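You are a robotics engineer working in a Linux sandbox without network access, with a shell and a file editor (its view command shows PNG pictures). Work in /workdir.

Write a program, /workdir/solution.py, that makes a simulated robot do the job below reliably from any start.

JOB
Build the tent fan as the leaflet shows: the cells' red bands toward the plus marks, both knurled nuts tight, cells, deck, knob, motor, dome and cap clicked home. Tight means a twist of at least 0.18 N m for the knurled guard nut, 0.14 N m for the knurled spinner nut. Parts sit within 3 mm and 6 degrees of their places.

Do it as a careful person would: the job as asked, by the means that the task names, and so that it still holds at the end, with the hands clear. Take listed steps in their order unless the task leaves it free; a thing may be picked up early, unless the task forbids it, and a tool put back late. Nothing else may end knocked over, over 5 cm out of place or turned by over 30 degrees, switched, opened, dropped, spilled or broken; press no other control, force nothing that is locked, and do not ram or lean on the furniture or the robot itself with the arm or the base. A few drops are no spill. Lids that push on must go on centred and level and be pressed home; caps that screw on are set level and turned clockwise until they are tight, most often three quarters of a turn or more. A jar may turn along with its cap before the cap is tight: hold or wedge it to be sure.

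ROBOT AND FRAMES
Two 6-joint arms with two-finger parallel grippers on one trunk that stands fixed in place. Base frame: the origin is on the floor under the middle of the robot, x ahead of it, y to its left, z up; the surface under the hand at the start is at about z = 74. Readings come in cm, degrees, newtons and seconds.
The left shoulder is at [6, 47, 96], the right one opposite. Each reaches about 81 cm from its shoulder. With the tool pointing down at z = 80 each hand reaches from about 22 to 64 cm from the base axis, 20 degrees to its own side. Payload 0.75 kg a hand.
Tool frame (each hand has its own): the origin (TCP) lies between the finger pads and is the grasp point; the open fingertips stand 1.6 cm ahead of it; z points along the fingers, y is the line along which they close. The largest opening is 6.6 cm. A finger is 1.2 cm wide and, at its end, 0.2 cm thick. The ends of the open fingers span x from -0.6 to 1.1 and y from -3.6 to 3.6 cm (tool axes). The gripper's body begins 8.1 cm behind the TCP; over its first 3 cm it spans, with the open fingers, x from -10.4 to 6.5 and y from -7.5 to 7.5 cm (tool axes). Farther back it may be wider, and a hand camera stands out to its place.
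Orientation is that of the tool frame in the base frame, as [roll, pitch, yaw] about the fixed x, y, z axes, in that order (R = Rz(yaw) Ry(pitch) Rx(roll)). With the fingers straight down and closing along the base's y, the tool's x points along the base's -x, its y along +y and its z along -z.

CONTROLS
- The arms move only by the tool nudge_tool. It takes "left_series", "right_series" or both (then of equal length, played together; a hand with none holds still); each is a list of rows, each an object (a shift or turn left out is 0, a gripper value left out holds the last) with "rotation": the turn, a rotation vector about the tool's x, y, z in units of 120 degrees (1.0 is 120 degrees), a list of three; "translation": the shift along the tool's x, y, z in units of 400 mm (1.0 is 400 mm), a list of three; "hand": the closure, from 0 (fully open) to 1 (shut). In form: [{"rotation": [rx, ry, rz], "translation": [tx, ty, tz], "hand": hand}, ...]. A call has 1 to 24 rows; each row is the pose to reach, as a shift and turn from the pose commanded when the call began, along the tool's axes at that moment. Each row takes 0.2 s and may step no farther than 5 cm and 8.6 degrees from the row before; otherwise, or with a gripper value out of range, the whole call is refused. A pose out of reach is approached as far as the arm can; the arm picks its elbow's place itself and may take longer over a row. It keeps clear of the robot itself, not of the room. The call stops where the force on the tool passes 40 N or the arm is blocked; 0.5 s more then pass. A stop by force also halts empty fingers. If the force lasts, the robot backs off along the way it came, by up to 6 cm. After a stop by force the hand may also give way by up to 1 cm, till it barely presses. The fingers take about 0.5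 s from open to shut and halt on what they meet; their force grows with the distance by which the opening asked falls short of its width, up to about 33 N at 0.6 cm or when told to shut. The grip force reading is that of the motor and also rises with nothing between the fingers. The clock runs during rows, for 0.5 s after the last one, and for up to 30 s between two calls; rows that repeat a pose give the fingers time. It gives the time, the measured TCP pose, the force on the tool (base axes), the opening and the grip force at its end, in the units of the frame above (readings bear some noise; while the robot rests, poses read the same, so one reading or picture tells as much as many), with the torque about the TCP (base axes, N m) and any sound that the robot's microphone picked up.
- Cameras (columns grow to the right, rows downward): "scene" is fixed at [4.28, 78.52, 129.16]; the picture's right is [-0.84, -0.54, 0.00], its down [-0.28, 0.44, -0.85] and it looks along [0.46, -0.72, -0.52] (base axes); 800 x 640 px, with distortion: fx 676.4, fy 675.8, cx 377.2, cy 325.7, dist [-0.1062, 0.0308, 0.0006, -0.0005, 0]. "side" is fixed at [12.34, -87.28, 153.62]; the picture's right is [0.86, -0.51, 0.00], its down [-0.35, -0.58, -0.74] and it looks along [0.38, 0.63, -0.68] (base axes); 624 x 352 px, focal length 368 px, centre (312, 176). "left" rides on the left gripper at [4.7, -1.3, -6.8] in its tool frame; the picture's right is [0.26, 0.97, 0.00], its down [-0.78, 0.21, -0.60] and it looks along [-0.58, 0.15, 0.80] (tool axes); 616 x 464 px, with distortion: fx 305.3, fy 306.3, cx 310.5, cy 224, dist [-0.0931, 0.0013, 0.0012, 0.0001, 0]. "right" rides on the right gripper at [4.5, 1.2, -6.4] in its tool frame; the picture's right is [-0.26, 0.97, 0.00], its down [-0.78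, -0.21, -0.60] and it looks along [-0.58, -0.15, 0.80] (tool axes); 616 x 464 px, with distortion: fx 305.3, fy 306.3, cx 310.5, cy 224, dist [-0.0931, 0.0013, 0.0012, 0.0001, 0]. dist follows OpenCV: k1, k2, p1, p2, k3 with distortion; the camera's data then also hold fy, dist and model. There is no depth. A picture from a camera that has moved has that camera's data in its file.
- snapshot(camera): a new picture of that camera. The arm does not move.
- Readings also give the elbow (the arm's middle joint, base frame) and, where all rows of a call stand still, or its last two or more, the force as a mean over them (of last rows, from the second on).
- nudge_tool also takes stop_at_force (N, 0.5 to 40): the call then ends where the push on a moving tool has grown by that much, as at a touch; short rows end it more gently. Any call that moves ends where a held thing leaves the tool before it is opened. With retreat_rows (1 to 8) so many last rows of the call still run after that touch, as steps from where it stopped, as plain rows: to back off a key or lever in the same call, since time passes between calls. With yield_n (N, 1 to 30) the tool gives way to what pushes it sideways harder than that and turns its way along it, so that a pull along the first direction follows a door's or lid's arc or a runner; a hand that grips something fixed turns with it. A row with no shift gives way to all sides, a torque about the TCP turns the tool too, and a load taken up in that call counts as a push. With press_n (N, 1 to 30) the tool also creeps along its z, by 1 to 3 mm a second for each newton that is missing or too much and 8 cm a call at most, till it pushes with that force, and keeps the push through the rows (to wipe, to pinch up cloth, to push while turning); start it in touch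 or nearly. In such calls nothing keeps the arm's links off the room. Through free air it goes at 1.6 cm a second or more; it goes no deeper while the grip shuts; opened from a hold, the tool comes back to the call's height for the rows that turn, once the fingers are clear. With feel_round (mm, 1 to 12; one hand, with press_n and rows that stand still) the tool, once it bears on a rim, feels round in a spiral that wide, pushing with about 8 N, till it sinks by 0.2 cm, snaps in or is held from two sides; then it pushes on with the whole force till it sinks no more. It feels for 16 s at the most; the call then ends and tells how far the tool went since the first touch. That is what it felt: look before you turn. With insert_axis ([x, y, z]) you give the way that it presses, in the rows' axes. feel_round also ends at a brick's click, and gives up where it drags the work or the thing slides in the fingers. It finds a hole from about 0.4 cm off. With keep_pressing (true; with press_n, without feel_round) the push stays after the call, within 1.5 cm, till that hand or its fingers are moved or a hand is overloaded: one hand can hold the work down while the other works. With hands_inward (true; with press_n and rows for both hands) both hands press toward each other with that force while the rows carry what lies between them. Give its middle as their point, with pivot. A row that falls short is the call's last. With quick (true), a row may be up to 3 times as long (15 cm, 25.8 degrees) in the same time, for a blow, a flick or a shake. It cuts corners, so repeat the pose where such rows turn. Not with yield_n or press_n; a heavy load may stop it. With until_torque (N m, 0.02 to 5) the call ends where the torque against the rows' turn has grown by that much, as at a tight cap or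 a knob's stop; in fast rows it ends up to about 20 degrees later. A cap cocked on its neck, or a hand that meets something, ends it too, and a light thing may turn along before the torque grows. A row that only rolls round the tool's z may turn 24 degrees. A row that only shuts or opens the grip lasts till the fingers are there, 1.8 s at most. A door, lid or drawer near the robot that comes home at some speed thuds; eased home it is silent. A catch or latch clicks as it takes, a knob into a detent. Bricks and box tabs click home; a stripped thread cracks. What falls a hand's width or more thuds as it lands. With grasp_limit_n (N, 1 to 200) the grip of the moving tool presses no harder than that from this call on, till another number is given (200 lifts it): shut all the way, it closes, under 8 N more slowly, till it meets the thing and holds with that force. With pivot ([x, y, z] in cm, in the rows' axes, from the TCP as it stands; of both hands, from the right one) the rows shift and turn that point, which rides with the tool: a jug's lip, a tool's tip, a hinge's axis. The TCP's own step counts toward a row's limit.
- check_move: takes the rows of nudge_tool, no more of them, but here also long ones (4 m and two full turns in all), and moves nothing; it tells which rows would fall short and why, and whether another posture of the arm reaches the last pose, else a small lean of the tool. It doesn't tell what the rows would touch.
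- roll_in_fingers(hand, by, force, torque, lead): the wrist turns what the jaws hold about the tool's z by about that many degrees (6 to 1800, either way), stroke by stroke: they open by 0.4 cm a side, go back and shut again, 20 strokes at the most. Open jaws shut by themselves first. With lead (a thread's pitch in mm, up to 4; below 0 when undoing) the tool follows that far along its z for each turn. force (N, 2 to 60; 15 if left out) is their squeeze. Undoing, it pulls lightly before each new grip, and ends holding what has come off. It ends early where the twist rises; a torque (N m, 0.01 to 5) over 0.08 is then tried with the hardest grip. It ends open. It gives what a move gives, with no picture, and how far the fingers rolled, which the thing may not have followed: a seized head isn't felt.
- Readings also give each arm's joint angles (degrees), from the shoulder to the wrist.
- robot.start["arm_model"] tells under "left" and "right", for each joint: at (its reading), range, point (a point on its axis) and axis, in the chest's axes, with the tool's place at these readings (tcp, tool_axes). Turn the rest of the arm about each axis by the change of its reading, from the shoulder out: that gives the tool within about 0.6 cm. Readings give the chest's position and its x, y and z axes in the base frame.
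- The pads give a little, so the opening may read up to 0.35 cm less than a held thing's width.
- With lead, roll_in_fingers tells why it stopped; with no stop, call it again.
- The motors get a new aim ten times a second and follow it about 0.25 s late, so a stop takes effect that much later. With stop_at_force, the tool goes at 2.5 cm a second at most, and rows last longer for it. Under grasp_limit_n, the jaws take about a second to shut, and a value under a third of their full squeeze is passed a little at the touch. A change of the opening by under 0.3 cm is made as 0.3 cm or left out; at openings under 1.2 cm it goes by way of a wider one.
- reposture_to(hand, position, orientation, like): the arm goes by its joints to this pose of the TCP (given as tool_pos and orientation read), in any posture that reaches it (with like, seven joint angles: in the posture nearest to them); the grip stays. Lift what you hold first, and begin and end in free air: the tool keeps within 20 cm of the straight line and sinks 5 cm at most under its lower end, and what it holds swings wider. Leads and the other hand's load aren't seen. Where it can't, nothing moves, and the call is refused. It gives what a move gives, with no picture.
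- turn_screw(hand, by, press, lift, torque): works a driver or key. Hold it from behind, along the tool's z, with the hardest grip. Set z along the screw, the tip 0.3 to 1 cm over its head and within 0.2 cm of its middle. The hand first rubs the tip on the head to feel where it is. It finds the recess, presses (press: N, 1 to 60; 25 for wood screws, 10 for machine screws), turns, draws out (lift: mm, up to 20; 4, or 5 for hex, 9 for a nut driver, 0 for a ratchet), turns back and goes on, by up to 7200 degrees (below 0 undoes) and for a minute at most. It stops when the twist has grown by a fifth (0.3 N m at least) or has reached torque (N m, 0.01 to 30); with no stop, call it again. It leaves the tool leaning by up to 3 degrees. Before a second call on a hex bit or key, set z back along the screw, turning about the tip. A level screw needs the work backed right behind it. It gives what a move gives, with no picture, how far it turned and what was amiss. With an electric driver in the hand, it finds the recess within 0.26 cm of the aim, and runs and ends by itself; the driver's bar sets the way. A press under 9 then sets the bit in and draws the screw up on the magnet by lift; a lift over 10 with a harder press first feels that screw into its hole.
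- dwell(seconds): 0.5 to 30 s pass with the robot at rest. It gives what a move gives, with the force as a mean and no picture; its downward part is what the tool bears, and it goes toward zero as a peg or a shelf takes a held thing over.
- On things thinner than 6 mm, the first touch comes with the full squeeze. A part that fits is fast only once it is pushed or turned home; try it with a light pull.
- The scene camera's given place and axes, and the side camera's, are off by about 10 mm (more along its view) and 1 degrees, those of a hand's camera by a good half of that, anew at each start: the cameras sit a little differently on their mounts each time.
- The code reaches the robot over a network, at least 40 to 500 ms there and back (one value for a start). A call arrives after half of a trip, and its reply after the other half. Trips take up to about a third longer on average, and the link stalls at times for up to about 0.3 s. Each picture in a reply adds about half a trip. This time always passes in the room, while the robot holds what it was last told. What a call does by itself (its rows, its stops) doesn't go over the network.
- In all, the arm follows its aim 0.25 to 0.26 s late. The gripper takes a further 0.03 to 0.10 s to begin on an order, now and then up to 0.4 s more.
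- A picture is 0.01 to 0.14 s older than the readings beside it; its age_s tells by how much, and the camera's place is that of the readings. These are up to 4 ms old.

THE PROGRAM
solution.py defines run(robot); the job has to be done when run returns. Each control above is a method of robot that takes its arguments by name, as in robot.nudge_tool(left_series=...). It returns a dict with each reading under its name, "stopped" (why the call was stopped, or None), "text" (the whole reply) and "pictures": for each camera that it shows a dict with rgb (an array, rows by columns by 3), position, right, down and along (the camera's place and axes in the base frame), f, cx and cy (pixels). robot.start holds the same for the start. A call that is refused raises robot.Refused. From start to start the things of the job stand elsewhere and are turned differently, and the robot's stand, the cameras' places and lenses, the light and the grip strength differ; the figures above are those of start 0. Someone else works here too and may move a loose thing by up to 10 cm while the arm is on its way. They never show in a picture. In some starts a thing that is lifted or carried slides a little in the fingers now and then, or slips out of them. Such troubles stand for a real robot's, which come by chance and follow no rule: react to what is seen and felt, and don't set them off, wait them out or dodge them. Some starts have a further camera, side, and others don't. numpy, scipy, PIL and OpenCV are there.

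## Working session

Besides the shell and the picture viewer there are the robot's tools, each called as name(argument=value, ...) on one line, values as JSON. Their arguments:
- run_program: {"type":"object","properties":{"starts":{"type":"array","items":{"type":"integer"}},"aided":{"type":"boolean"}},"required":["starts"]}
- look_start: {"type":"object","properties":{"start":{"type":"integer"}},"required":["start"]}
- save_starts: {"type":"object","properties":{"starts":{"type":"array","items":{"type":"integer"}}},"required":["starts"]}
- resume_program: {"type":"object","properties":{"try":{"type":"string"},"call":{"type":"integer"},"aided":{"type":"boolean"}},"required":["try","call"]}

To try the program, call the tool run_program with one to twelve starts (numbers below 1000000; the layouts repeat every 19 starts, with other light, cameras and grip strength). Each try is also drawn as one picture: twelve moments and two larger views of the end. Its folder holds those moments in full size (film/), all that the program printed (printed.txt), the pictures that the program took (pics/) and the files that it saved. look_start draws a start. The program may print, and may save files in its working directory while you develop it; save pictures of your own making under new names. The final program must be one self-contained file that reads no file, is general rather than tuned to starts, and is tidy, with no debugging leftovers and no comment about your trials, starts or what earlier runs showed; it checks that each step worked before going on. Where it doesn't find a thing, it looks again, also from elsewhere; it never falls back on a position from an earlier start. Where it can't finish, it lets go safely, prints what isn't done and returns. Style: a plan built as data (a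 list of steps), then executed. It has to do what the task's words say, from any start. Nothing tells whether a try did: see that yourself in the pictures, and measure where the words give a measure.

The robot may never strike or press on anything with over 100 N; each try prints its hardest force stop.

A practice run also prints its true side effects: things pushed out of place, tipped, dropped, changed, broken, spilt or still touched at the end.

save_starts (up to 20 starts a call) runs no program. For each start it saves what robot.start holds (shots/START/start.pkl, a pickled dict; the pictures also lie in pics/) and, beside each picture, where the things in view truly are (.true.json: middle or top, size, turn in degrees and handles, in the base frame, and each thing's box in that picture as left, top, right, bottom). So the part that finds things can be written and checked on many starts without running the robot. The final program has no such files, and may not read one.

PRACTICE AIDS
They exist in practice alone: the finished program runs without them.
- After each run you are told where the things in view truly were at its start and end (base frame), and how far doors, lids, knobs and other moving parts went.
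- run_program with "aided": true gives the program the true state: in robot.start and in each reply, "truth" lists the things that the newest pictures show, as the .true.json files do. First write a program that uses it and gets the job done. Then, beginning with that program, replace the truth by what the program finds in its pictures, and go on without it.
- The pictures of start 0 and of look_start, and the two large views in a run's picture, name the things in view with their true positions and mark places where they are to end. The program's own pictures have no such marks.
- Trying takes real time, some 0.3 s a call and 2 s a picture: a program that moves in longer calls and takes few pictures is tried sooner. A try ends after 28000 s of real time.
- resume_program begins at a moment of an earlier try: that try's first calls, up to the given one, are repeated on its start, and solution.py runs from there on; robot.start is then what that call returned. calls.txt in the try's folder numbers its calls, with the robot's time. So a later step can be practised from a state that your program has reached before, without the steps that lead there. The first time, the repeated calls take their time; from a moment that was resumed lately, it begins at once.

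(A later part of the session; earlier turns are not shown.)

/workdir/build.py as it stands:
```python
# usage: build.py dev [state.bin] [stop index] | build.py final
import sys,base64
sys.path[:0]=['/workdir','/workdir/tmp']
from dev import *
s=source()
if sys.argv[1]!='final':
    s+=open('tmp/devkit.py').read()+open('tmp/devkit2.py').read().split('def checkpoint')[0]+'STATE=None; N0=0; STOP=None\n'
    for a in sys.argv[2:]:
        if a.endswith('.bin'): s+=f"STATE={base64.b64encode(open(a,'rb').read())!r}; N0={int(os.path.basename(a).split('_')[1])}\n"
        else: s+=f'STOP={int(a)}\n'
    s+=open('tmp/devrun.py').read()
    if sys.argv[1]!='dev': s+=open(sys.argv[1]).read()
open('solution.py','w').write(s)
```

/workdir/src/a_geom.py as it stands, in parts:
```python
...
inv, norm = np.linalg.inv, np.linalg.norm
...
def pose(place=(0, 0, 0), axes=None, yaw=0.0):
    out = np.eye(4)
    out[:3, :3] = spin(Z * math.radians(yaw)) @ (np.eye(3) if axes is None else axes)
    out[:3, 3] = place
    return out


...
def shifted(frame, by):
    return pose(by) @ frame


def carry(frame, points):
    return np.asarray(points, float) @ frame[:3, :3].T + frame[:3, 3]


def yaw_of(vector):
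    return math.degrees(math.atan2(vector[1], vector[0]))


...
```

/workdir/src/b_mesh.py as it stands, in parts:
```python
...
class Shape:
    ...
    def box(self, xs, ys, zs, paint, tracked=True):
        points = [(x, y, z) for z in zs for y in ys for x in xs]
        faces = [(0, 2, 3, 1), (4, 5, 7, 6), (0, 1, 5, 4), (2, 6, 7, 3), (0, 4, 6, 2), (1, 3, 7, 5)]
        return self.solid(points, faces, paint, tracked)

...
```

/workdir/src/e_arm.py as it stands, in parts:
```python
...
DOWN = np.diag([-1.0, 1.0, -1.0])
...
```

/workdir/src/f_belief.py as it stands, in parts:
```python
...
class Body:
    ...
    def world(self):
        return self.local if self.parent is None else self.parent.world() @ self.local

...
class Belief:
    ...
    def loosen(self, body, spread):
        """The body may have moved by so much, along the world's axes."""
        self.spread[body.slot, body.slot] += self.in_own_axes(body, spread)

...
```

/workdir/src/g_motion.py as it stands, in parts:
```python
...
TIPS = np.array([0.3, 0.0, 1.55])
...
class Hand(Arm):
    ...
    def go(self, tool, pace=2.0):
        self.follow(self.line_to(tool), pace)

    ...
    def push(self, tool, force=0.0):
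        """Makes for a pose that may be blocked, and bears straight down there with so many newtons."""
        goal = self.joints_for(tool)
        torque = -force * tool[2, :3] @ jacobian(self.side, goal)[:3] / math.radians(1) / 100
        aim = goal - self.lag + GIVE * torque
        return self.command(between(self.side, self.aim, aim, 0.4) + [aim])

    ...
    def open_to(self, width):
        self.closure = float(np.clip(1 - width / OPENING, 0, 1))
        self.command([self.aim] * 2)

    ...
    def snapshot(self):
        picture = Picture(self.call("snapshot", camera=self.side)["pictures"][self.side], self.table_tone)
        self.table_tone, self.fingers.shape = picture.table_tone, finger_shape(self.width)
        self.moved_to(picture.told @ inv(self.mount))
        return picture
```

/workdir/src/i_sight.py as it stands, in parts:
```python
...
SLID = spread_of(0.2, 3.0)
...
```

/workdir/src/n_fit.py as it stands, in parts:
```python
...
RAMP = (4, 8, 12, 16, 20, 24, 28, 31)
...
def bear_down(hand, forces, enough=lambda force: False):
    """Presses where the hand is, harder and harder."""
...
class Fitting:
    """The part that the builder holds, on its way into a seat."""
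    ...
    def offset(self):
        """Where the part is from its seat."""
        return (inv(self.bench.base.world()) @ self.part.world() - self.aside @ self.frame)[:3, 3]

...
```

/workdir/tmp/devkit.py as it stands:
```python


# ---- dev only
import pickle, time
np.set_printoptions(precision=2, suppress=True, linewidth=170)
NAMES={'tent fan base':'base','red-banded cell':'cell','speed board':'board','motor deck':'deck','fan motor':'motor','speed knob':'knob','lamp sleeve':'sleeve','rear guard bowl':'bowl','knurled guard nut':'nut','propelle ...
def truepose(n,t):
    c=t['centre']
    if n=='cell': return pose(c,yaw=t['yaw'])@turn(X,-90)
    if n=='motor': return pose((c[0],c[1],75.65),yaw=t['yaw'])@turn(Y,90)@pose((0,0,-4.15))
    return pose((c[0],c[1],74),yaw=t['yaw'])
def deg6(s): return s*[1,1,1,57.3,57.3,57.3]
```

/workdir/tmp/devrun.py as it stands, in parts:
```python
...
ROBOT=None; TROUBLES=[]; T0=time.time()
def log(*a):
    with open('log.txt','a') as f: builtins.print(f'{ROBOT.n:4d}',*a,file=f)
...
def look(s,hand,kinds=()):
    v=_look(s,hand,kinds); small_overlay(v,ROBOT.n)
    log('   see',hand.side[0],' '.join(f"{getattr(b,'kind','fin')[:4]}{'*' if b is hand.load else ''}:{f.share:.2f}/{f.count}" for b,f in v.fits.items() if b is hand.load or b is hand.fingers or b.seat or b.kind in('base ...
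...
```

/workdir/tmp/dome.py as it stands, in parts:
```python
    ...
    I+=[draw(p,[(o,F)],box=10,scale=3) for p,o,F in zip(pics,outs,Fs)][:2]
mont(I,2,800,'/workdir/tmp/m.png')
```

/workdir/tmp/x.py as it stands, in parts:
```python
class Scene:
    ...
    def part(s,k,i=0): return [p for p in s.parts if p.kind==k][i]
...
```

```bash
cd /workdir && cat > tmp/ov.py <<'EOF'
# usage: ov.py run:start n1 n2 ... [run:start n ...] [-c x0 y0 x1 y1] [-w width] [-n cols]
import sys,glob,cv2,numpy as np
a=sys.argv[1:]; box=None; W=600; C=3
if '-c' in a: i=a.index('-c'); box=list(map(int,a[i+1:i+5])); a=a[:i]+a[i+5:]
if '-w' in a: i=a.index('-w'); W=int(a[i+1]); a=a[:i]+a[i+2:]
if '-n' in a: i=a.index('-n'); C=int(a[i+1]); a=a[:i]+a[i+2:]
ims=[]
for n in a:
    if ':' in n: r,s=n.split(':'); d=f'/workdir/runs/{int(r):03d}_start{s}'; continue
    im=cv2.imread(f'{d}/ov_{int(n):04d}.jpg')
    if box: im=im[box[1]:box[3],box[0]:box[2]].copy(); cv2.putText(im,n,(5,25),0,0.9,(0,255,255),2)
    ims.append(cv2.resize(im,(W,W*im.shape[0]//im.shape[1]),interpolation=cv2.INTER_AREA))
C=min(C,len(ims)); ims+=[0*ims[0]]*(-len(ims)%C)
cv2.imwrite('/workdir/tmp/m.png',np.vstack([np.hstack(ims[i:i+C]) for i in range(0,len(ims),C)]))
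EOF
./py tmp/ov.py 38:0 77 107 38:3 285 38:12 307 -w 700 -n 2; grep -h "sink\|press \|settle\|heard" runs/038_start14/log.txt runs/038_start9/log.txt | cut -c1-130
```

```text
 102   sink True off [-0.21  0.11  0.09] tilt 0.1 F 13.3 w 1.76 []
 108   press True off [-0.22  0.16  0.06] tilt 0.0 F 34.3 w 1.74 []
 112   settle cell [0.   0.   0.21] tilt 0.8
 145   sink True off [0.05 0.07 0.1 ] tilt 0.5 F 4.5 w 1.74 []
 153   press True off [0.07 0.08 0.03] tilt 0.5 F 34.9 w 1.74 []
 157   settle cell [-0.01  0.04  0.11] tilt 1.5
 190   sink True off [-0.02  0.17  0.16] tilt 0.4 F 13.6 w 1.72 []
 192      ## nudge_tool heard: snap
 192   press True off [-0.05  0.13 -0.01] tilt 0.6 F 10.6 w 1.72 ['snap']
 196   settle cell [-0.02  0.13 -0.15] tilt 0.6
 228      ## nudge_tool heard: snap
 230   sink True off [0.07 0.11 0.06] tilt 0.5 F 13.7 w 1.72 ['snap']
 231   press True off [0.07 0.1  0.06] tilt 0.5 F 12.8 w 1.72 ['snap']
 235   settle cell [ 0.    0.18 -0.03] tilt 2.0
 289   sink True off [0.08 0.1  0.02] tilt 0.2 F 12.9 w 1.3 []
 290   press True off [0.08 0.1  0.02] tilt 0.2 F 12.2 w 1.3 []
  98   sink True off [0.03 0.18 0.46] tilt 0.2 F 7.5 w 1.74 []
 102      ## nudge_tool heard: snap
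 102   press True off [ 0.03  0.2  -0.16] tilt 0.7 F 16.9 w 1.74 ['snap']
 106   settle cell [0.01 0.02 0.02] tilt 1.9
 164      ## nudge_tool heard: snap
 164   sink True off [ 0.11 -0.03  0.17] tilt 0.1 F 6.9 w 1.74 ['snap']
 165   press True off [ 0.11 -0.03  0.17] tilt 0.1 F 8.0 w 1.74 ['snap']
 169   settle cell [ 0.   -0.01  0.07] tilt 0.9
 203   sink True off [ 0.   -0.16  0.08] tilt 0.7 F 8.7 w 1.74 []
 206      ## nudge_tool heard: snap
 206   press True off [ 0.01 -0.18 -0.22] tilt 1.0 F 15.5 w 1.74 ['snap']
 210   settle cell [ 0.01  0.02 -0.04] tilt 1.2
 267   sink True off [-0.05 -0.17  0.16] tilt 0.4 F 13.5 w 1.74 []
 271      ## nudge_tool heard: snap
 271   press True off [-0.02 -0.18 -0.41] tilt 0.5 F 20.9 w 1.74 ['snap']
 275   settle cell [ 0.01  0.04 -0.07] tilt 2.5
 330   sink False off [-0.23  0.33  0.61] tilt 0.9 F 21.9 w 1.29 []
 345   sink True off [-0.04 -0.    0.02] tilt 0.3 F 18.1 w 1.29 []
 346   press True off [-0.04 -0.    0.02] tilt 0.3 F 18.6 w 1.29 []
```

View /workdir/tmp/m.png

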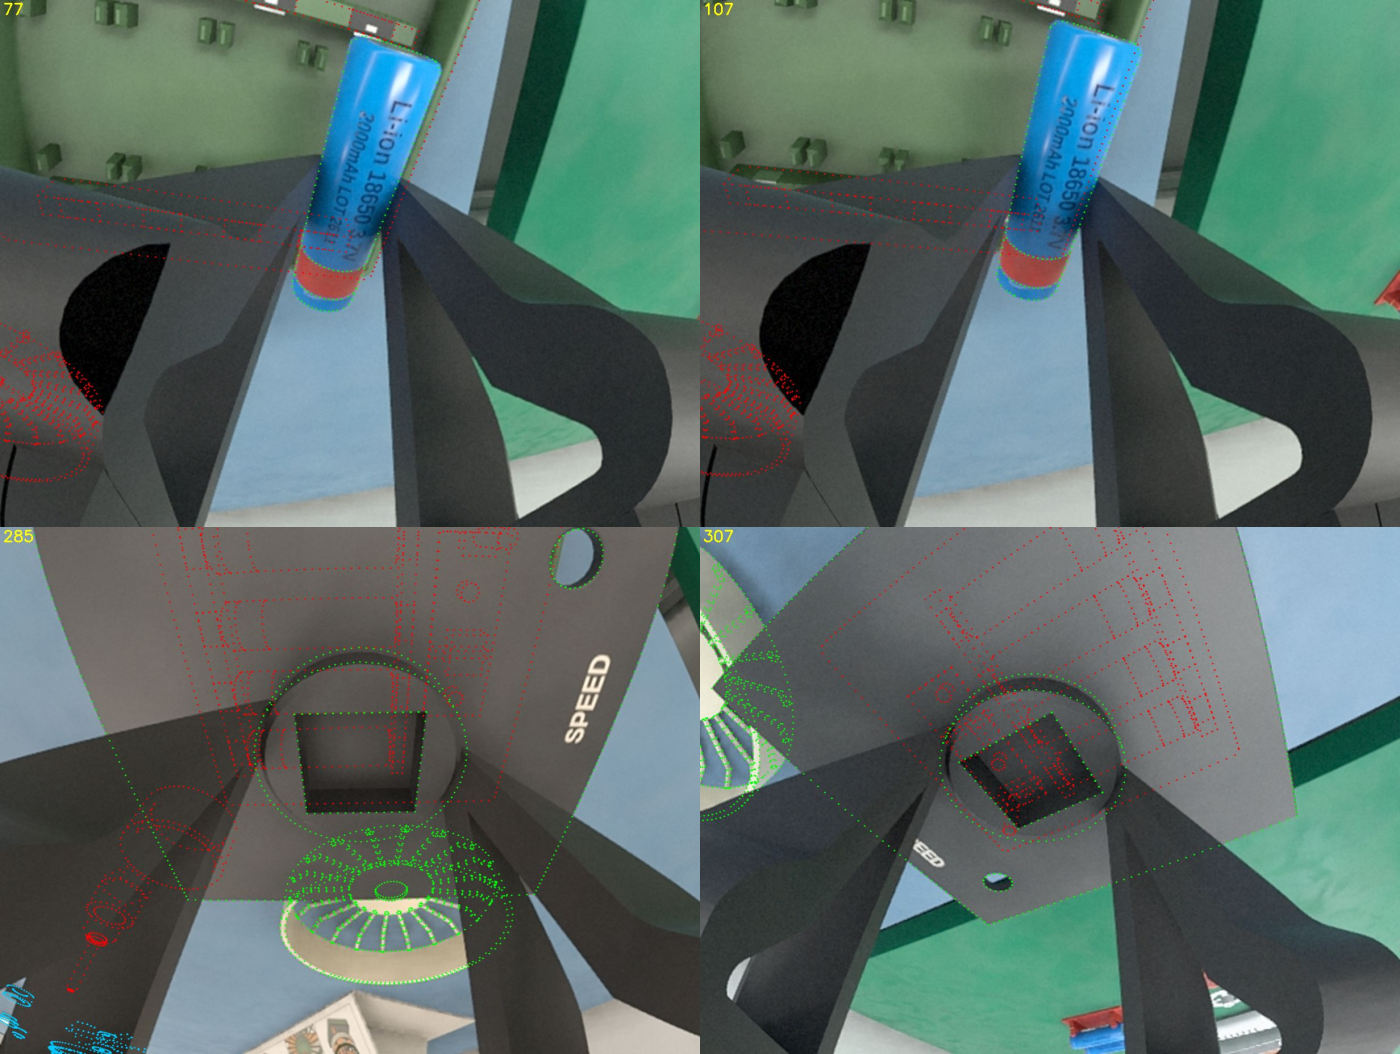

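```bash
cd /workdir && sed -n '/fit cell 1/,/fit cell 2/p' runs/038_start14/log.txt | cut -c1-150; ./py tmp/ov.py 38:14 93 112 137 157 -w 700 -n 2
```

```text
  72 ===== 3 fit cell 1 132 s
  72 locate cell
  74    see l fin:0.72/271 base:0.84/367 cell:0.83/68 cell:0.88/71 
  74 pick cell left at [31.03 46.24 74.89] tilt 0 q [  2.  16. 141.   4.  24.  70.]
  77    see l fin:0.66/303 base:0.75/72 
  79    see l fin:0.66/304 base:0.60/73 
  81    see l fin:0.65/305 base:0.60/68 
  84   shut 25 w 1.76
  86    see l fin:0.62/276 cell*:0.65/172 base:0.65/27 
  88    see l fin:0.60/278 cell*:0.74/184 base:0.77/155 
  88   hover None off [ 0.   -0.05  4.11] tilt 1.0 F 0.6 w 1.76 []
  90    see l fin:0.57/306 cell*:0.67/185 base:0.71/156 
  92    see l fin:0.58/308 cell*:0.62/179 base:0.67/177 
  94   line_up True off [-0.06 -0.02  1.59] tilt 0.3 F 2.2 w 1.76 []
  95   push 0 z 77.67 lag -0.20 F 0.4 
  96   push 0 z 77.48 lag -0.14 F 1.6 
  97   push 0 z 77.29 lag -0.08 F 2.5 
  98   push 0 z 77.12 lag -0.01 F 4.9 
  99   push 0 z 76.79 lag 0.11 F 6.7 
 100   push 0 z 76.68 lag 0.25 F 9.7 
 101   push 0 z 76.66 lag 0.48 F 15.4 
 102   push 4 z 76.66 lag 0.10 F 13.3 
 102   sink True off [-0.21  0.11  0.09] tilt 0.1 F 13.3 w 1.76 []
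 103   push 4 z 76.66 lag 0.10 F 11.9 
 104   push 8 z 76.65 lag 0.09 F 15.7 
 105   push 12 z 76.65 lag 0.10 F 20.3 
 106   push 16 z 76.63 lag 0.08 F 25.8 
 107   push 20 z 76.63 lag 0.10 F 27.8 
 108   push 24 z 76.63 lag 0.10 F 34.3 
 108   press True off [-0.22  0.16  0.06] tilt 0.0 F 34.3 w 1.74 []
 109   push 0 z 76.65 lag 0.02 F 10.4 
 112    see l fin:0.55/335 base:0.80/174 cell:0.74/138 
 112   settle cell [0.   0.   0.21] tilt 0.8
 112 ===== 4 fit cell 4 172 s
 112 locate cell
 115    see l fin:0.62/275 base:0.78/242 cell:0.89/72 cell:0.77/44 
 115 pick cell left at [34.59 35.42 74.86] tilt 0 q [ 23.  22. 129.   3.  31. -66.]
 119    see l fin:0.66/304 
 121    see l fin:0.67/304 
 123    see l fin:0.65/302 
 126   shut 25 w 1.74
 128    see l fin:0.68/276 cell*:0.75/170 
 132    see l fin:0.61/277 cell*:0.64/192 base:0.83/267 cell:0.62/118 cell!1.3
 132   hover None off [-0.19 -0.19  4.01] tilt 0.8 F 1.7 w 1.74 []
 134    see l fin:0.63/274 cell*:0.66/177 base:0.82/261 cell:0.58/127 cell!1.4
 136    see l fin:0.61/280 cell*:0.66/188 base:0.80/244 cell:0.59/122 cell!1.4
 138   line_up True off [-0.03  0.02  1.61] tilt 0.4 F 2.9 w 1.74 []
 139   push 0 z 77.67 lag -0.20 F 1.7 
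 140   push 0 z 77.42 lag -0.20 F 3.1 
 141   push 0 z 77.28 lag -0.09 F 2.8 
 142   push 0 z 77.17 lag 0.05 F 4.4 
 143   push 0 z 76.88 lag 0.21 F 5.9 
 144   push 0 z 76.80 lag 0.38 F 9.1 
 145   push 4 z 76.67 lag -0.03 F 4.5 
 145   sink True off [0.05 0.07 0.1 ] tilt 0.5 F 4.5 w 1.74 []
 146   push 4 z 76.66 lag 0.09 F 7.3 
 147   push 8 z 76.65 lag 0.09 F 11.2 
 148   push 12 z 76.64 lag 0.09 F 15.1 
 149   push 16 z 76.63 lag 0.09 F 21.1 
 150   push 20 z 76.62 lag 0.09 F 26.9 
 151   push 24 z 76.62 lag 0.10 F 29.2 
 152   push 28 z 76.62 lag 0.10 F 31.7 
 153   push 31 z 76.60 lag 0.08 F 34.9 
 153   press True off [0.07 0.08 0.03] tilt 0.5 F 34.9 w 1.74 []
 154   push 0 z 76.62 lag 0.02 F 7.6 
 157    see l fin:0.62/298 base:0.82/289 cell:0.79/138 cell:0.65/122 
 157   settle cell [-0.01  0.04  0.11] tilt 1.5
 157 ===== 5 fit cell 2 226 s[ WARN:0@0.010] global loadsave.cpp:275 findDecoder imread_('/workdir/runs/038_start14/ov_0093.jpg'): can't open/read file: check file path/integrity
Traceback (most recent call last):
  File "/workdir/tmp/ov.py", line 12, in <module>
    ims.append(cv2.resize(im,(W,W*im.shape[0]//im.shape[1]),interpolation=cv2.INTER_AREA))
                                  ^^^^^^^^
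AttributeError: 'NoneType' object has no attribute 'shape'
```

View /workdir/tmp/m.png

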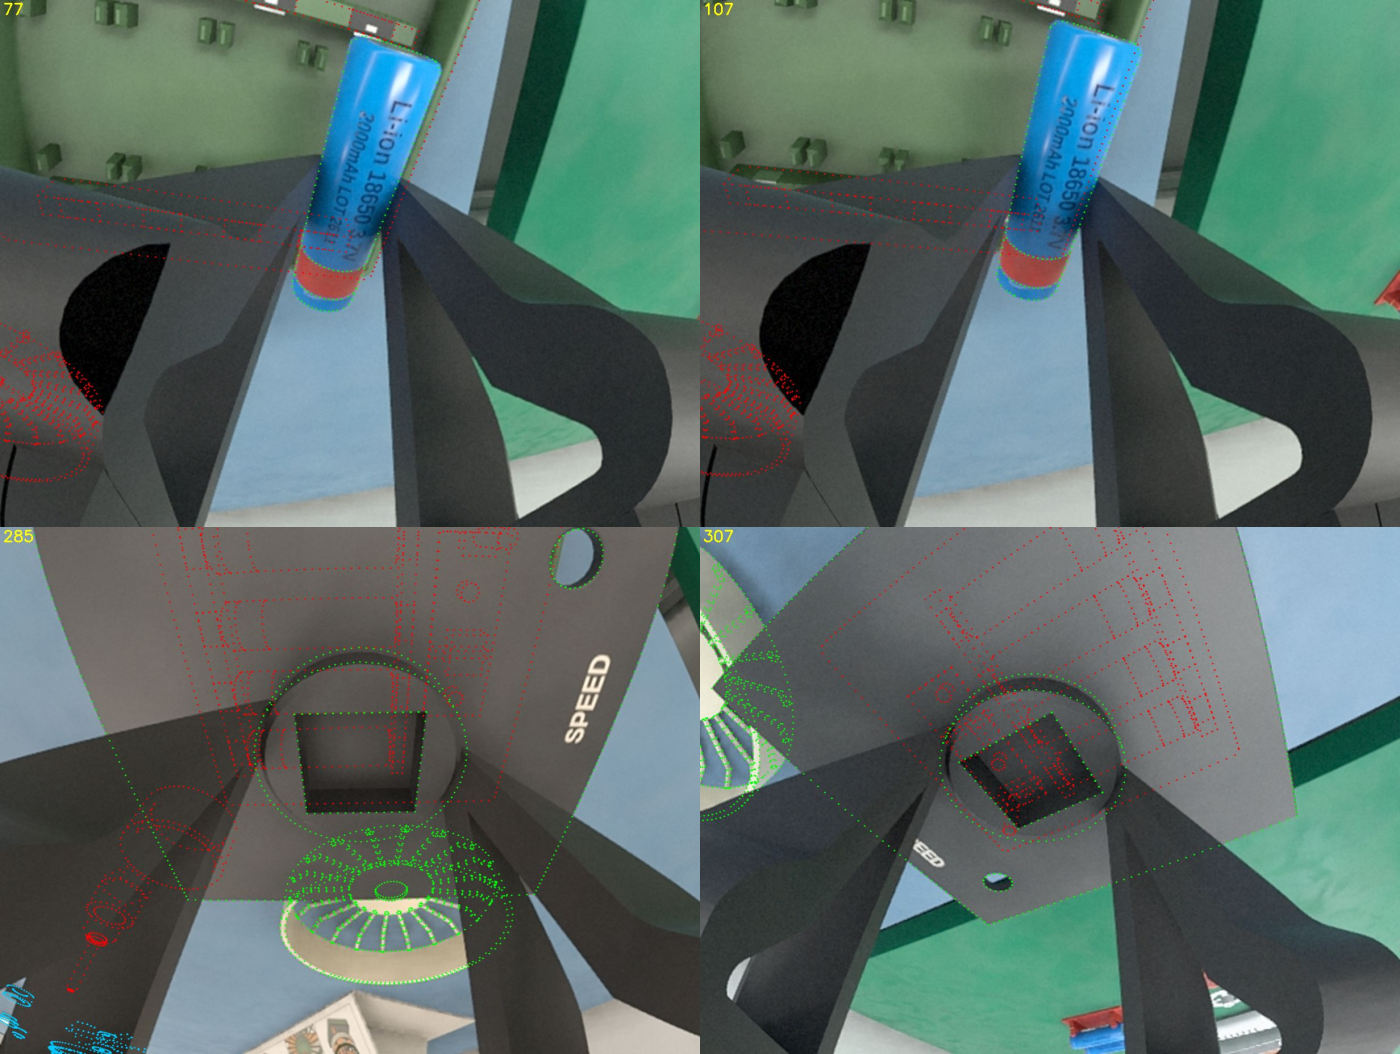

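```bash
cd /workdir && ./py tmp/ov.py 38:14 92 112 136 157 -w 700 -n 2
```

```text
(no output)
```

View /workdir/tmp/m.png

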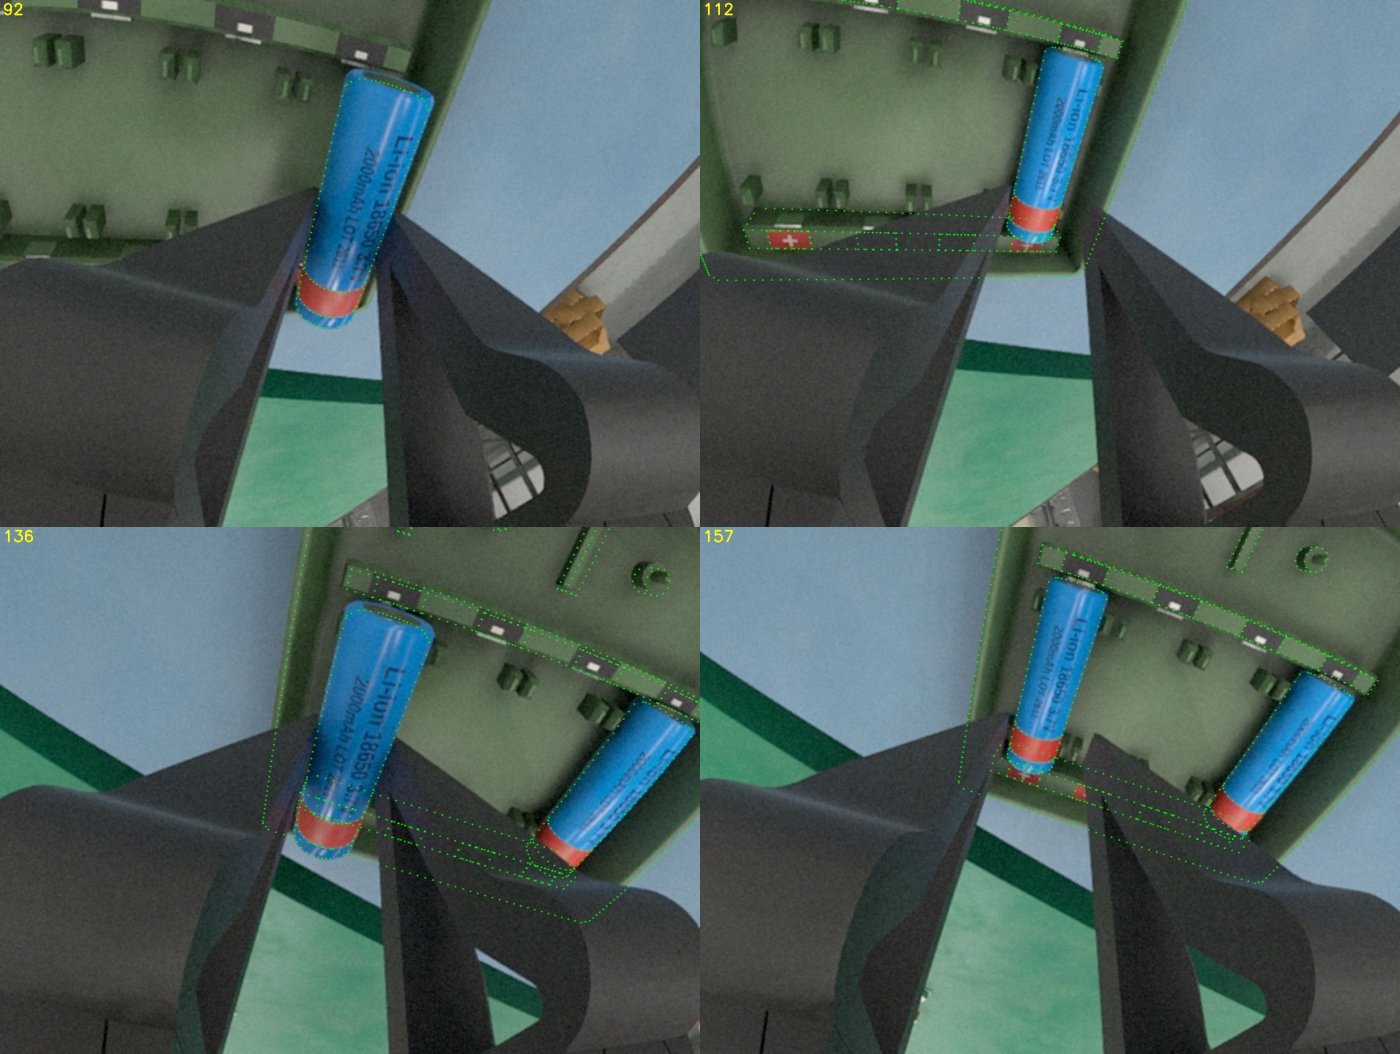

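```bash
cd /workdir && ls runs/038_start14/*.bin | head -8 && cat > tmp/e1.py <<'EOF'
def tz(kind):
    return [t['centre'] for t in ROBOT.snapshot(camera='scene')['truth'] if NAMES.get(t['name'])==kind and t['centre'][2]>75.2]
_press=Fitting.press
def press(s):
    h=s.hand; r=_press(s); b=s.bench
    l0=s.part.local.copy(); b.belief.loosen(s.part,SLID); b.look(h)
    log('EXP slid',(s.part.local-l0)[:3,3],'cell in tool',s.part.local[:3,3],'off',s.offset(),tz('cell'))
    T=inv(b.base.world())@h.local
    log('EXP tips in base',carry(T,[TIPS+(0,y*(0.9+0.2),0) for y in(-1,1)]),T[:3,2])
    h.push(h.local); h.open_to(2.3); h.go(h.local@pose(-2.5*Z)); h.open_to(0)
    c=carry(b.base.world(),s.frame[:3,3]+0.9*Z); tool=pose(c,DOWN,yaw_of(-h.local[:3,0]))@pose(-TIPS)
    h.go(shifted(tool,1.2*Z)); h.go(shifted(tool,0.6*Z)); h.push(shifted(tool,0.2*Z)); h.push(tool)
    bear_down(h,RAMP,lambda f:'snap' in b.sounds); log('EXP',tz('cell'),b.sounds); raise SystemExit
Fitting.press=press
EOF
./py build.py tmp/e1.py runs/038_start14/state_0112_4.bin
```

```text
runs/038_start14/state_0000_0.bin
runs/038_start14/state_0018_1.bin
runs/038_start14/state_0018_2.bin
runs/038_start14/state_0072_3.bin
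runs/038_start14/state_0112_4.bin
runs/038_start14/state_0157_5.bin
runs/038_start14/state_0196_6.bin
runs/038_start14/state_0235_7.bin
```

resume_program(try="038_start14", call=112, aided=true)

```text
start 14: the program ran to its end; ended at 287 s after 79 calls; force stops 0; side effects: tf cell2 is still touched; picture: runs/039_start14/film.png
truly, at the start (base frame, cm): tent fan base middle [48.2, 6.4, 75.5], turned -62.0 degrees; speed board middle [36.0, -15.5, 75.6], turned -141.0 degrees; lamp sleeve middle [41.6, 38.3, 75.4], turned 11.0 degrees; rear guard bowl middle [60.7, 46.8, 75.9], turned 102.0 degrees; propeller middle [49.0, -11.5, 75.2], turned -9.0 degrees; red-banded cell middle [31.0, 45.1, 74.9], turned -20.0 degrees; red-banded cell middle [34.5, 34.4, 74.9], turned -177.0 degrees; red-banded cell middle [29.5, -4.6, 74.9], turned -175.0 degrees; red-banded cell middle [28.6, 15.7, 74.9], turned 153.0 degrees; motor deck middle [47.5, 25.1, 74.9], turned -7.0 degrees; speed knob middle [35.7, -6.5, 74.7], turned 42.0 degrees; fan motor middle [40.5, 49.6, 75.6], turned -101.0 degrees; knurled guard nut middle [30.1, 7.8, 74.6], turned -32.0 degrees; knurled spinner nut middle [27.1, -11.6, 74.8], turned -43.0 degrees; domed guard middle [45.8, -39.3, 76.1], turned -107.0 degrees; hub cap middle [32.0, -26.9, 74.7], turned 80.0 degrees
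truly, at the end (base frame, cm): tent fan base middle [45.6, 58.4, 75.5], turned 18.0 degrees; speed board middle [36.0, -15.5, 75.6], turned -141.0 degrees; lamp sleeve middle [41.6, 38.3, 75.4], turned 11.0 degrees; rear guard bowl middle [60.7, 46.8, 75.9], turned 102.0 degrees; propeller middle [49.0, -11.5, 75.2], turned -9.0 degrees; red-banded cell middle [41.1, 58.9, 75.7], turned 18.0 degrees; red-banded cell middle [49.1, 61.5, 75.5], turned 17.0 degrees; red-banded cell middle [29.5, -4.6, 74.9], turned -175.0 degrees; red-banded cell middle [28.6, 15.7, 74.9], turned 153.0 degrees; motor deck middle [47.5, 25.1, 74.9], turned -7.0 degrees; speed knob middle [35.7, -6.5, 74.7], turned 42.0 degrees; fan motor middle [52.2, 36.9, 78.2], turned -86.0 degrees; knurled guard nut middle [30.1, 7.8, 74.6], turned -32.0 degrees; knurled spinner nut middle [27.1, -11.6, 74.8], turned -43.0 degrees; domed guard middle [45.8, -39.3, 76.1], turned -107.0 degrees; hub cap middle [32.0, -26.9, 74.7], turned 80.0 degrees
fit cell 4: the cell is not in the fingers as it was
```

```bash
cd /workdir && cat runs/039_start14/log.txt | cut -c1-170
```

```text
 112 ===== 4 fit cell 4 87 s
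 112 locate cell
 115    see l fin:0.64/275 base:0.78/247 bowl:0.57/66 cell:0.89/74 cell:0.77/39 
 115 pick cell left at [34.59 35.42 74.86] tilt 0 q [ 23.  22. 129.   3.  31. -66.]
 119    see l fin:0.66/302 
 121    see l fin:0.68/304 
 123    see l fin:0.64/303 
 126   shut 25 w 1.74
 128    see l fin:0.66/268 cell*:0.72/168 
 131    see l fin:0.61/277 cell*:0.51/181 base:0.82/275 cell:0.60/119 cell!1.4
 131 TROUBLE fit cell 4 the cell is not in the fingers as it was
 131 recover 
 133 put cell at [36.  30.  74.9] w 1.74
 136    see l fin:0.67/281 cell*:0.70/174 
 139   push 0 z 75.98 lag 0.11 F 9.0 
 140   push 0 z 75.97 lag -0.00 F 9.6 
 143 locate base
 146    see l fin:0.65/278 base:0.82/427 cell:0.78/69 
 146 locate cell
 148    see l fin:0.74/276 base:0.00/0 cell:0.86/47 cell:0.89/52 cell:0.00/0 cell:0.91/11 
 148 pick cell left at [36.02 30.6  74.91] tilt 0 q [ 29.  26. 120.   3.  35.  -3.]
 151    see l fin:0.70/304 
 153    see l fin:0.67/320 base:0.00/0 
 155    see l fin:0.65/336 
 158   shut 25 w 1.76
 160    see l fin:0.68/279 cell*:0.77/170 
 163    see l fin:0.64/279 cell*:0.68/175 base:0.80/282 cell:0.61/118 
 163   hover None off [-0.43 -0.39  3.97] tilt 0.8 F 2.4 w 1.76 []
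 165    see l fin:0.61/283 cell*:0.67/176 base:0.80/258 cell:0.61/133 cell!1.3
 167    see l fin:0.62/284 cell*:0.68/176 base:0.82/242 cell:0.58/126 
 169   line_up True off [-0.05 -0.    1.55] tilt 0.2 F 1.8 w 1.76 []
 170   push 0 z 78.00 lag -0.18 F 1.4 
 171   push 0 z 77.91 lag -0.02 F 4.9 
 172   push 0 z 77.69 lag 0.02 F 5.8 
 173   push 0 z 77.44 lag 0.02 F 6.7 
 174   push 0 z 77.11 lag 0.14 F 7.9 
 175   push 0 z 77.10 lag 0.38 F 12.7 
 176   push 4 z 77.09 lag 0.09 F 12.6 
 176   sink True off [-0.06  0.11  0.22] tilt 0.2 F 12.6 w 1.76 []
 177   push 4 z 77.09 lag 0.10 F 13.2 
 178   push 8 z 76.90 lag -0.09 F 12.3 
 179      ## nudge_tool heard: snap
 179   push 12 z 76.68 lag -0.13 F 14.0 
 179   press True off [-0.08  0.12 -0.19] tilt 0.5 F 14.0 w 1.76 ['snap']
 180    see l fin:0.57/286 cell*:0.59/169 base:0.80/201 cell:0.48/74 cell!1.4
 181 EXP slid [ 0.04  0.   -0.15] cell in tool [0.38 0.13 1.2 ] off [-0.01  0.16 -0.08] [[41.0, 58.9, 75.7], [49.0, 61.4, 75.6]]
 181 EXP tips in base [[5.46 2.13 1.27]
 [3.28 2.12 0.92]] [ 0.16  0.01 -0.99]
 182   push 0 z 76.68 lag 0.04 F 8.3 
 188   push 0 z 78.32 lag 0.15 F 8.1 
 189   push 0 z 78.32 lag 0.35 F 10.4 
 190   push 4 z 78.32 lag 0.10 F 11.6 
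 191 EXP [[41.1, 58.9, 75.7], [49.1, 61.5, 75.5]] ['snap']
 191 real 160 s
```

```bash
cd /workdir && wc -l src/*.py && cat src/a_geom.py src/e_arm.py
```

```text
   92 src/a_geom.py
  137 src/b_mesh.py
  101 src/c_parts.py
  147 src/d_vision.py
   57 src/e_arm.py
  107 src/ex_lib.py
  157 src/f_belief.py
  147 src/g_motion.py
  108 src/h_search.py
  181 src/i_sight.py
   78 src/j_room.py
   67 src/k_grasps.py
  105 src/l_bench.py
  236 src/m_moves.py
  230 src/n_fit.py
   84 src/o_plan.py
 2034 total
import math
from collections import namedtuple
from functools import cached_property
from itertools import product

import cv2
import numpy as np
from scipy.linalg import block_diag
from scipy.spatial import cKDTree
from scipy.spatial.transform import Rotation

# ---------------------------------------------------------------- geometry
# Lengths are in cm. A pose is a 4 x 4 matrix; a step is (shift, rotation vector).

X, Y, Z = np.eye(3)
inv, norm = np.linalg.inv, np.linalg.norm


def unit(v):
    return np.asarray(v, float) / norm(v)


def spin(vector):
    return cv2.Rodrigues(np.asarray(vector, float))[0]


def spin_vector(matrix):
    return Rotation.from_matrix(matrix[:3, :3]).as_rotvec()


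def pose(place=(0, 0, 0), axes=None, yaw=0.0):
    out = np.eye(4)
    out[:3, :3] = spin(Z * math.radians(yaw)) @ (np.eye(3) if axes is None else axes)
    out[:3, 3] = place
    return out


def turn(axis, degrees):
    return pose(axes=spin(unit(axis) * math.radians(degrees)))


def step_pose(step):
    return pose(step[:3], spin(step[3:6]))


def pose_step(frame):
    return np.concatenate([frame[:3, 3], spin_vector(frame)])


def adjoint(frame):
    """Turns a step in the frame's own axes into the same step in its parent's axes."""
    out = np.zeros((6, 6))
    out[:3, :3] = out[3:, 3:] = frame[:3, :3]
    out[:3, 3:] = np.cross(frame[:3, 3], frame[:3, :3].T).T
    return out


def shifted(frame, by):
    return pose(by) @ frame


def carry(frame, points):
    return np.asarray(points, float) @ frame[:3, :3].T + frame[:3, 3]


def yaw_of(vector):
    return math.degrees(math.atan2(vector[1], vector[0]))


def wrap(degrees, period=360.0):
    return (degrees + period / 2) % period - period / 2


def angle(a, b):
    return math.degrees(math.atan2(norm(np.cross(a, b)), np.dot(a, b)))


def aligning(a, b):
    """The smallest rotation that takes direction a to direction b."""
    axis = np.cross(a, b)
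    return spin(axis / max(norm(axis), 1e-12) * math.radians(angle(a, b)))


def gap(a, b):
    """Distance and angle (degrees) between two poses."""
    step = pose_step(inv(a) @ b)
    return norm(step[:3]), math.degrees(norm(step[3:]))


def blend(a, b, share):
    return a @ step_pose(pose_step(inv(a) @ b) * share)


# ---------------------------------------------------------------- arm kinematics

SIDE = {"left": -1, "right": 1}
UPPER_ARM, FOREARM, HAND, ELBOW_BEND = 30.59, 30.0, 19.97, 11.25
JOINT_RANGE = np.array([[-175, 175], [-104, 70], [17, 178], [-175, 175], [-105, 126], [-175, 175]], float)
DOWN = np.diag([-1.0, 1.0, -1.0])


def shoulder(side):
    return np.array([6.0, -47.0 * SIDE[side], 96.0])


def about_z(degrees):
    c, s = math.cos(math.radians(degrees)), math.sin(math.radians(degrees))
    return np.array([[c, -s, 0], [s, c, 0], [0, 0, 1]])


def about_y(degrees):
    c, s = math.cos(math.radians(degrees)), math.sin(math.radians(degrees))
    return np.array([[c, 0, s], [0, 1, 0], [-s, 0, c]])


def chain(side, q):
    """The tool's pose, and a point on each joint's axis with that axis."""
    sign, top = SIDE[side], shoulder(side)
    waist = about_z(sign * q[0])
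    elbow = top + waist @ about_y(q[1] + ELBOW_BEND)[:, 2] * UPPER_ARM
    forearm = waist @ about_y(q[1] + q[2]) @ about_z(sign * q[3])
    wrist = elbow + forearm[:, 2] * FOREARM
    tool = np.eye(4)
    tool[:3, :3] = forearm @ about_y(q[4]) @ about_z(sign * q[5])
    tool[:3, 3] = wrist + tool[:3, 2] * HAND
    axes = [sign * Z, waist[:, 1], waist[:, 1], sign * forearm[:, 2], forearm[:, 1], sign * tool[:3, 2]]
    return tool, np.array([top, top, elbow, wrist, wrist, wrist]), np.array(axes)


def forward(side, q):
    return chain(side, q)[0]


def inverse(side, tool):
    """Joint angles for a tool pose, elbow up and wrist bent down; out of reach, the arm is stretched."""
    sign, wrist = SIDE[side], tool[:3, 3] - tool[:3, 2] * HAND - shoulder(side)
    bend = math.acos(np.clip((wrist @ wrist - UPPER_ARM ** 2 - FOREARM ** 2) / (2 * UPPER_ARM * FOREARM), -1, 1))
    lean = angle(wrist, Z) - yaw_of((UPPER_ARM + FOREARM * math.cos(bend), FOREARM * math.sin(bend)))
    q2, q3 = lean - ELBOW_BEND, math.degrees(bend) + ELBOW_BEND
    rest = (about_z(yaw_of(wrist)) @ about_y(q2 + q3)).T @ tool[:3, :3]
    return np.array([sign * yaw_of(wrist), q2, q3, sign * yaw_of(rest[:, 2]), angle(rest[:, 2], Z),
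                     sign * yaw_of((-rest[2, 0], rest[2, 1]))])


def jacobian(side, q):
    """Step of the tool, in its own axes, for a degree of each joint."""
    tool, points, axes = chain(side, q)
    return math.radians(1) * np.hstack([np.cross(axes, tool[:3, 3] - points) @ tool[:3, :3], axes @ tool[:3, :3]]).T
```

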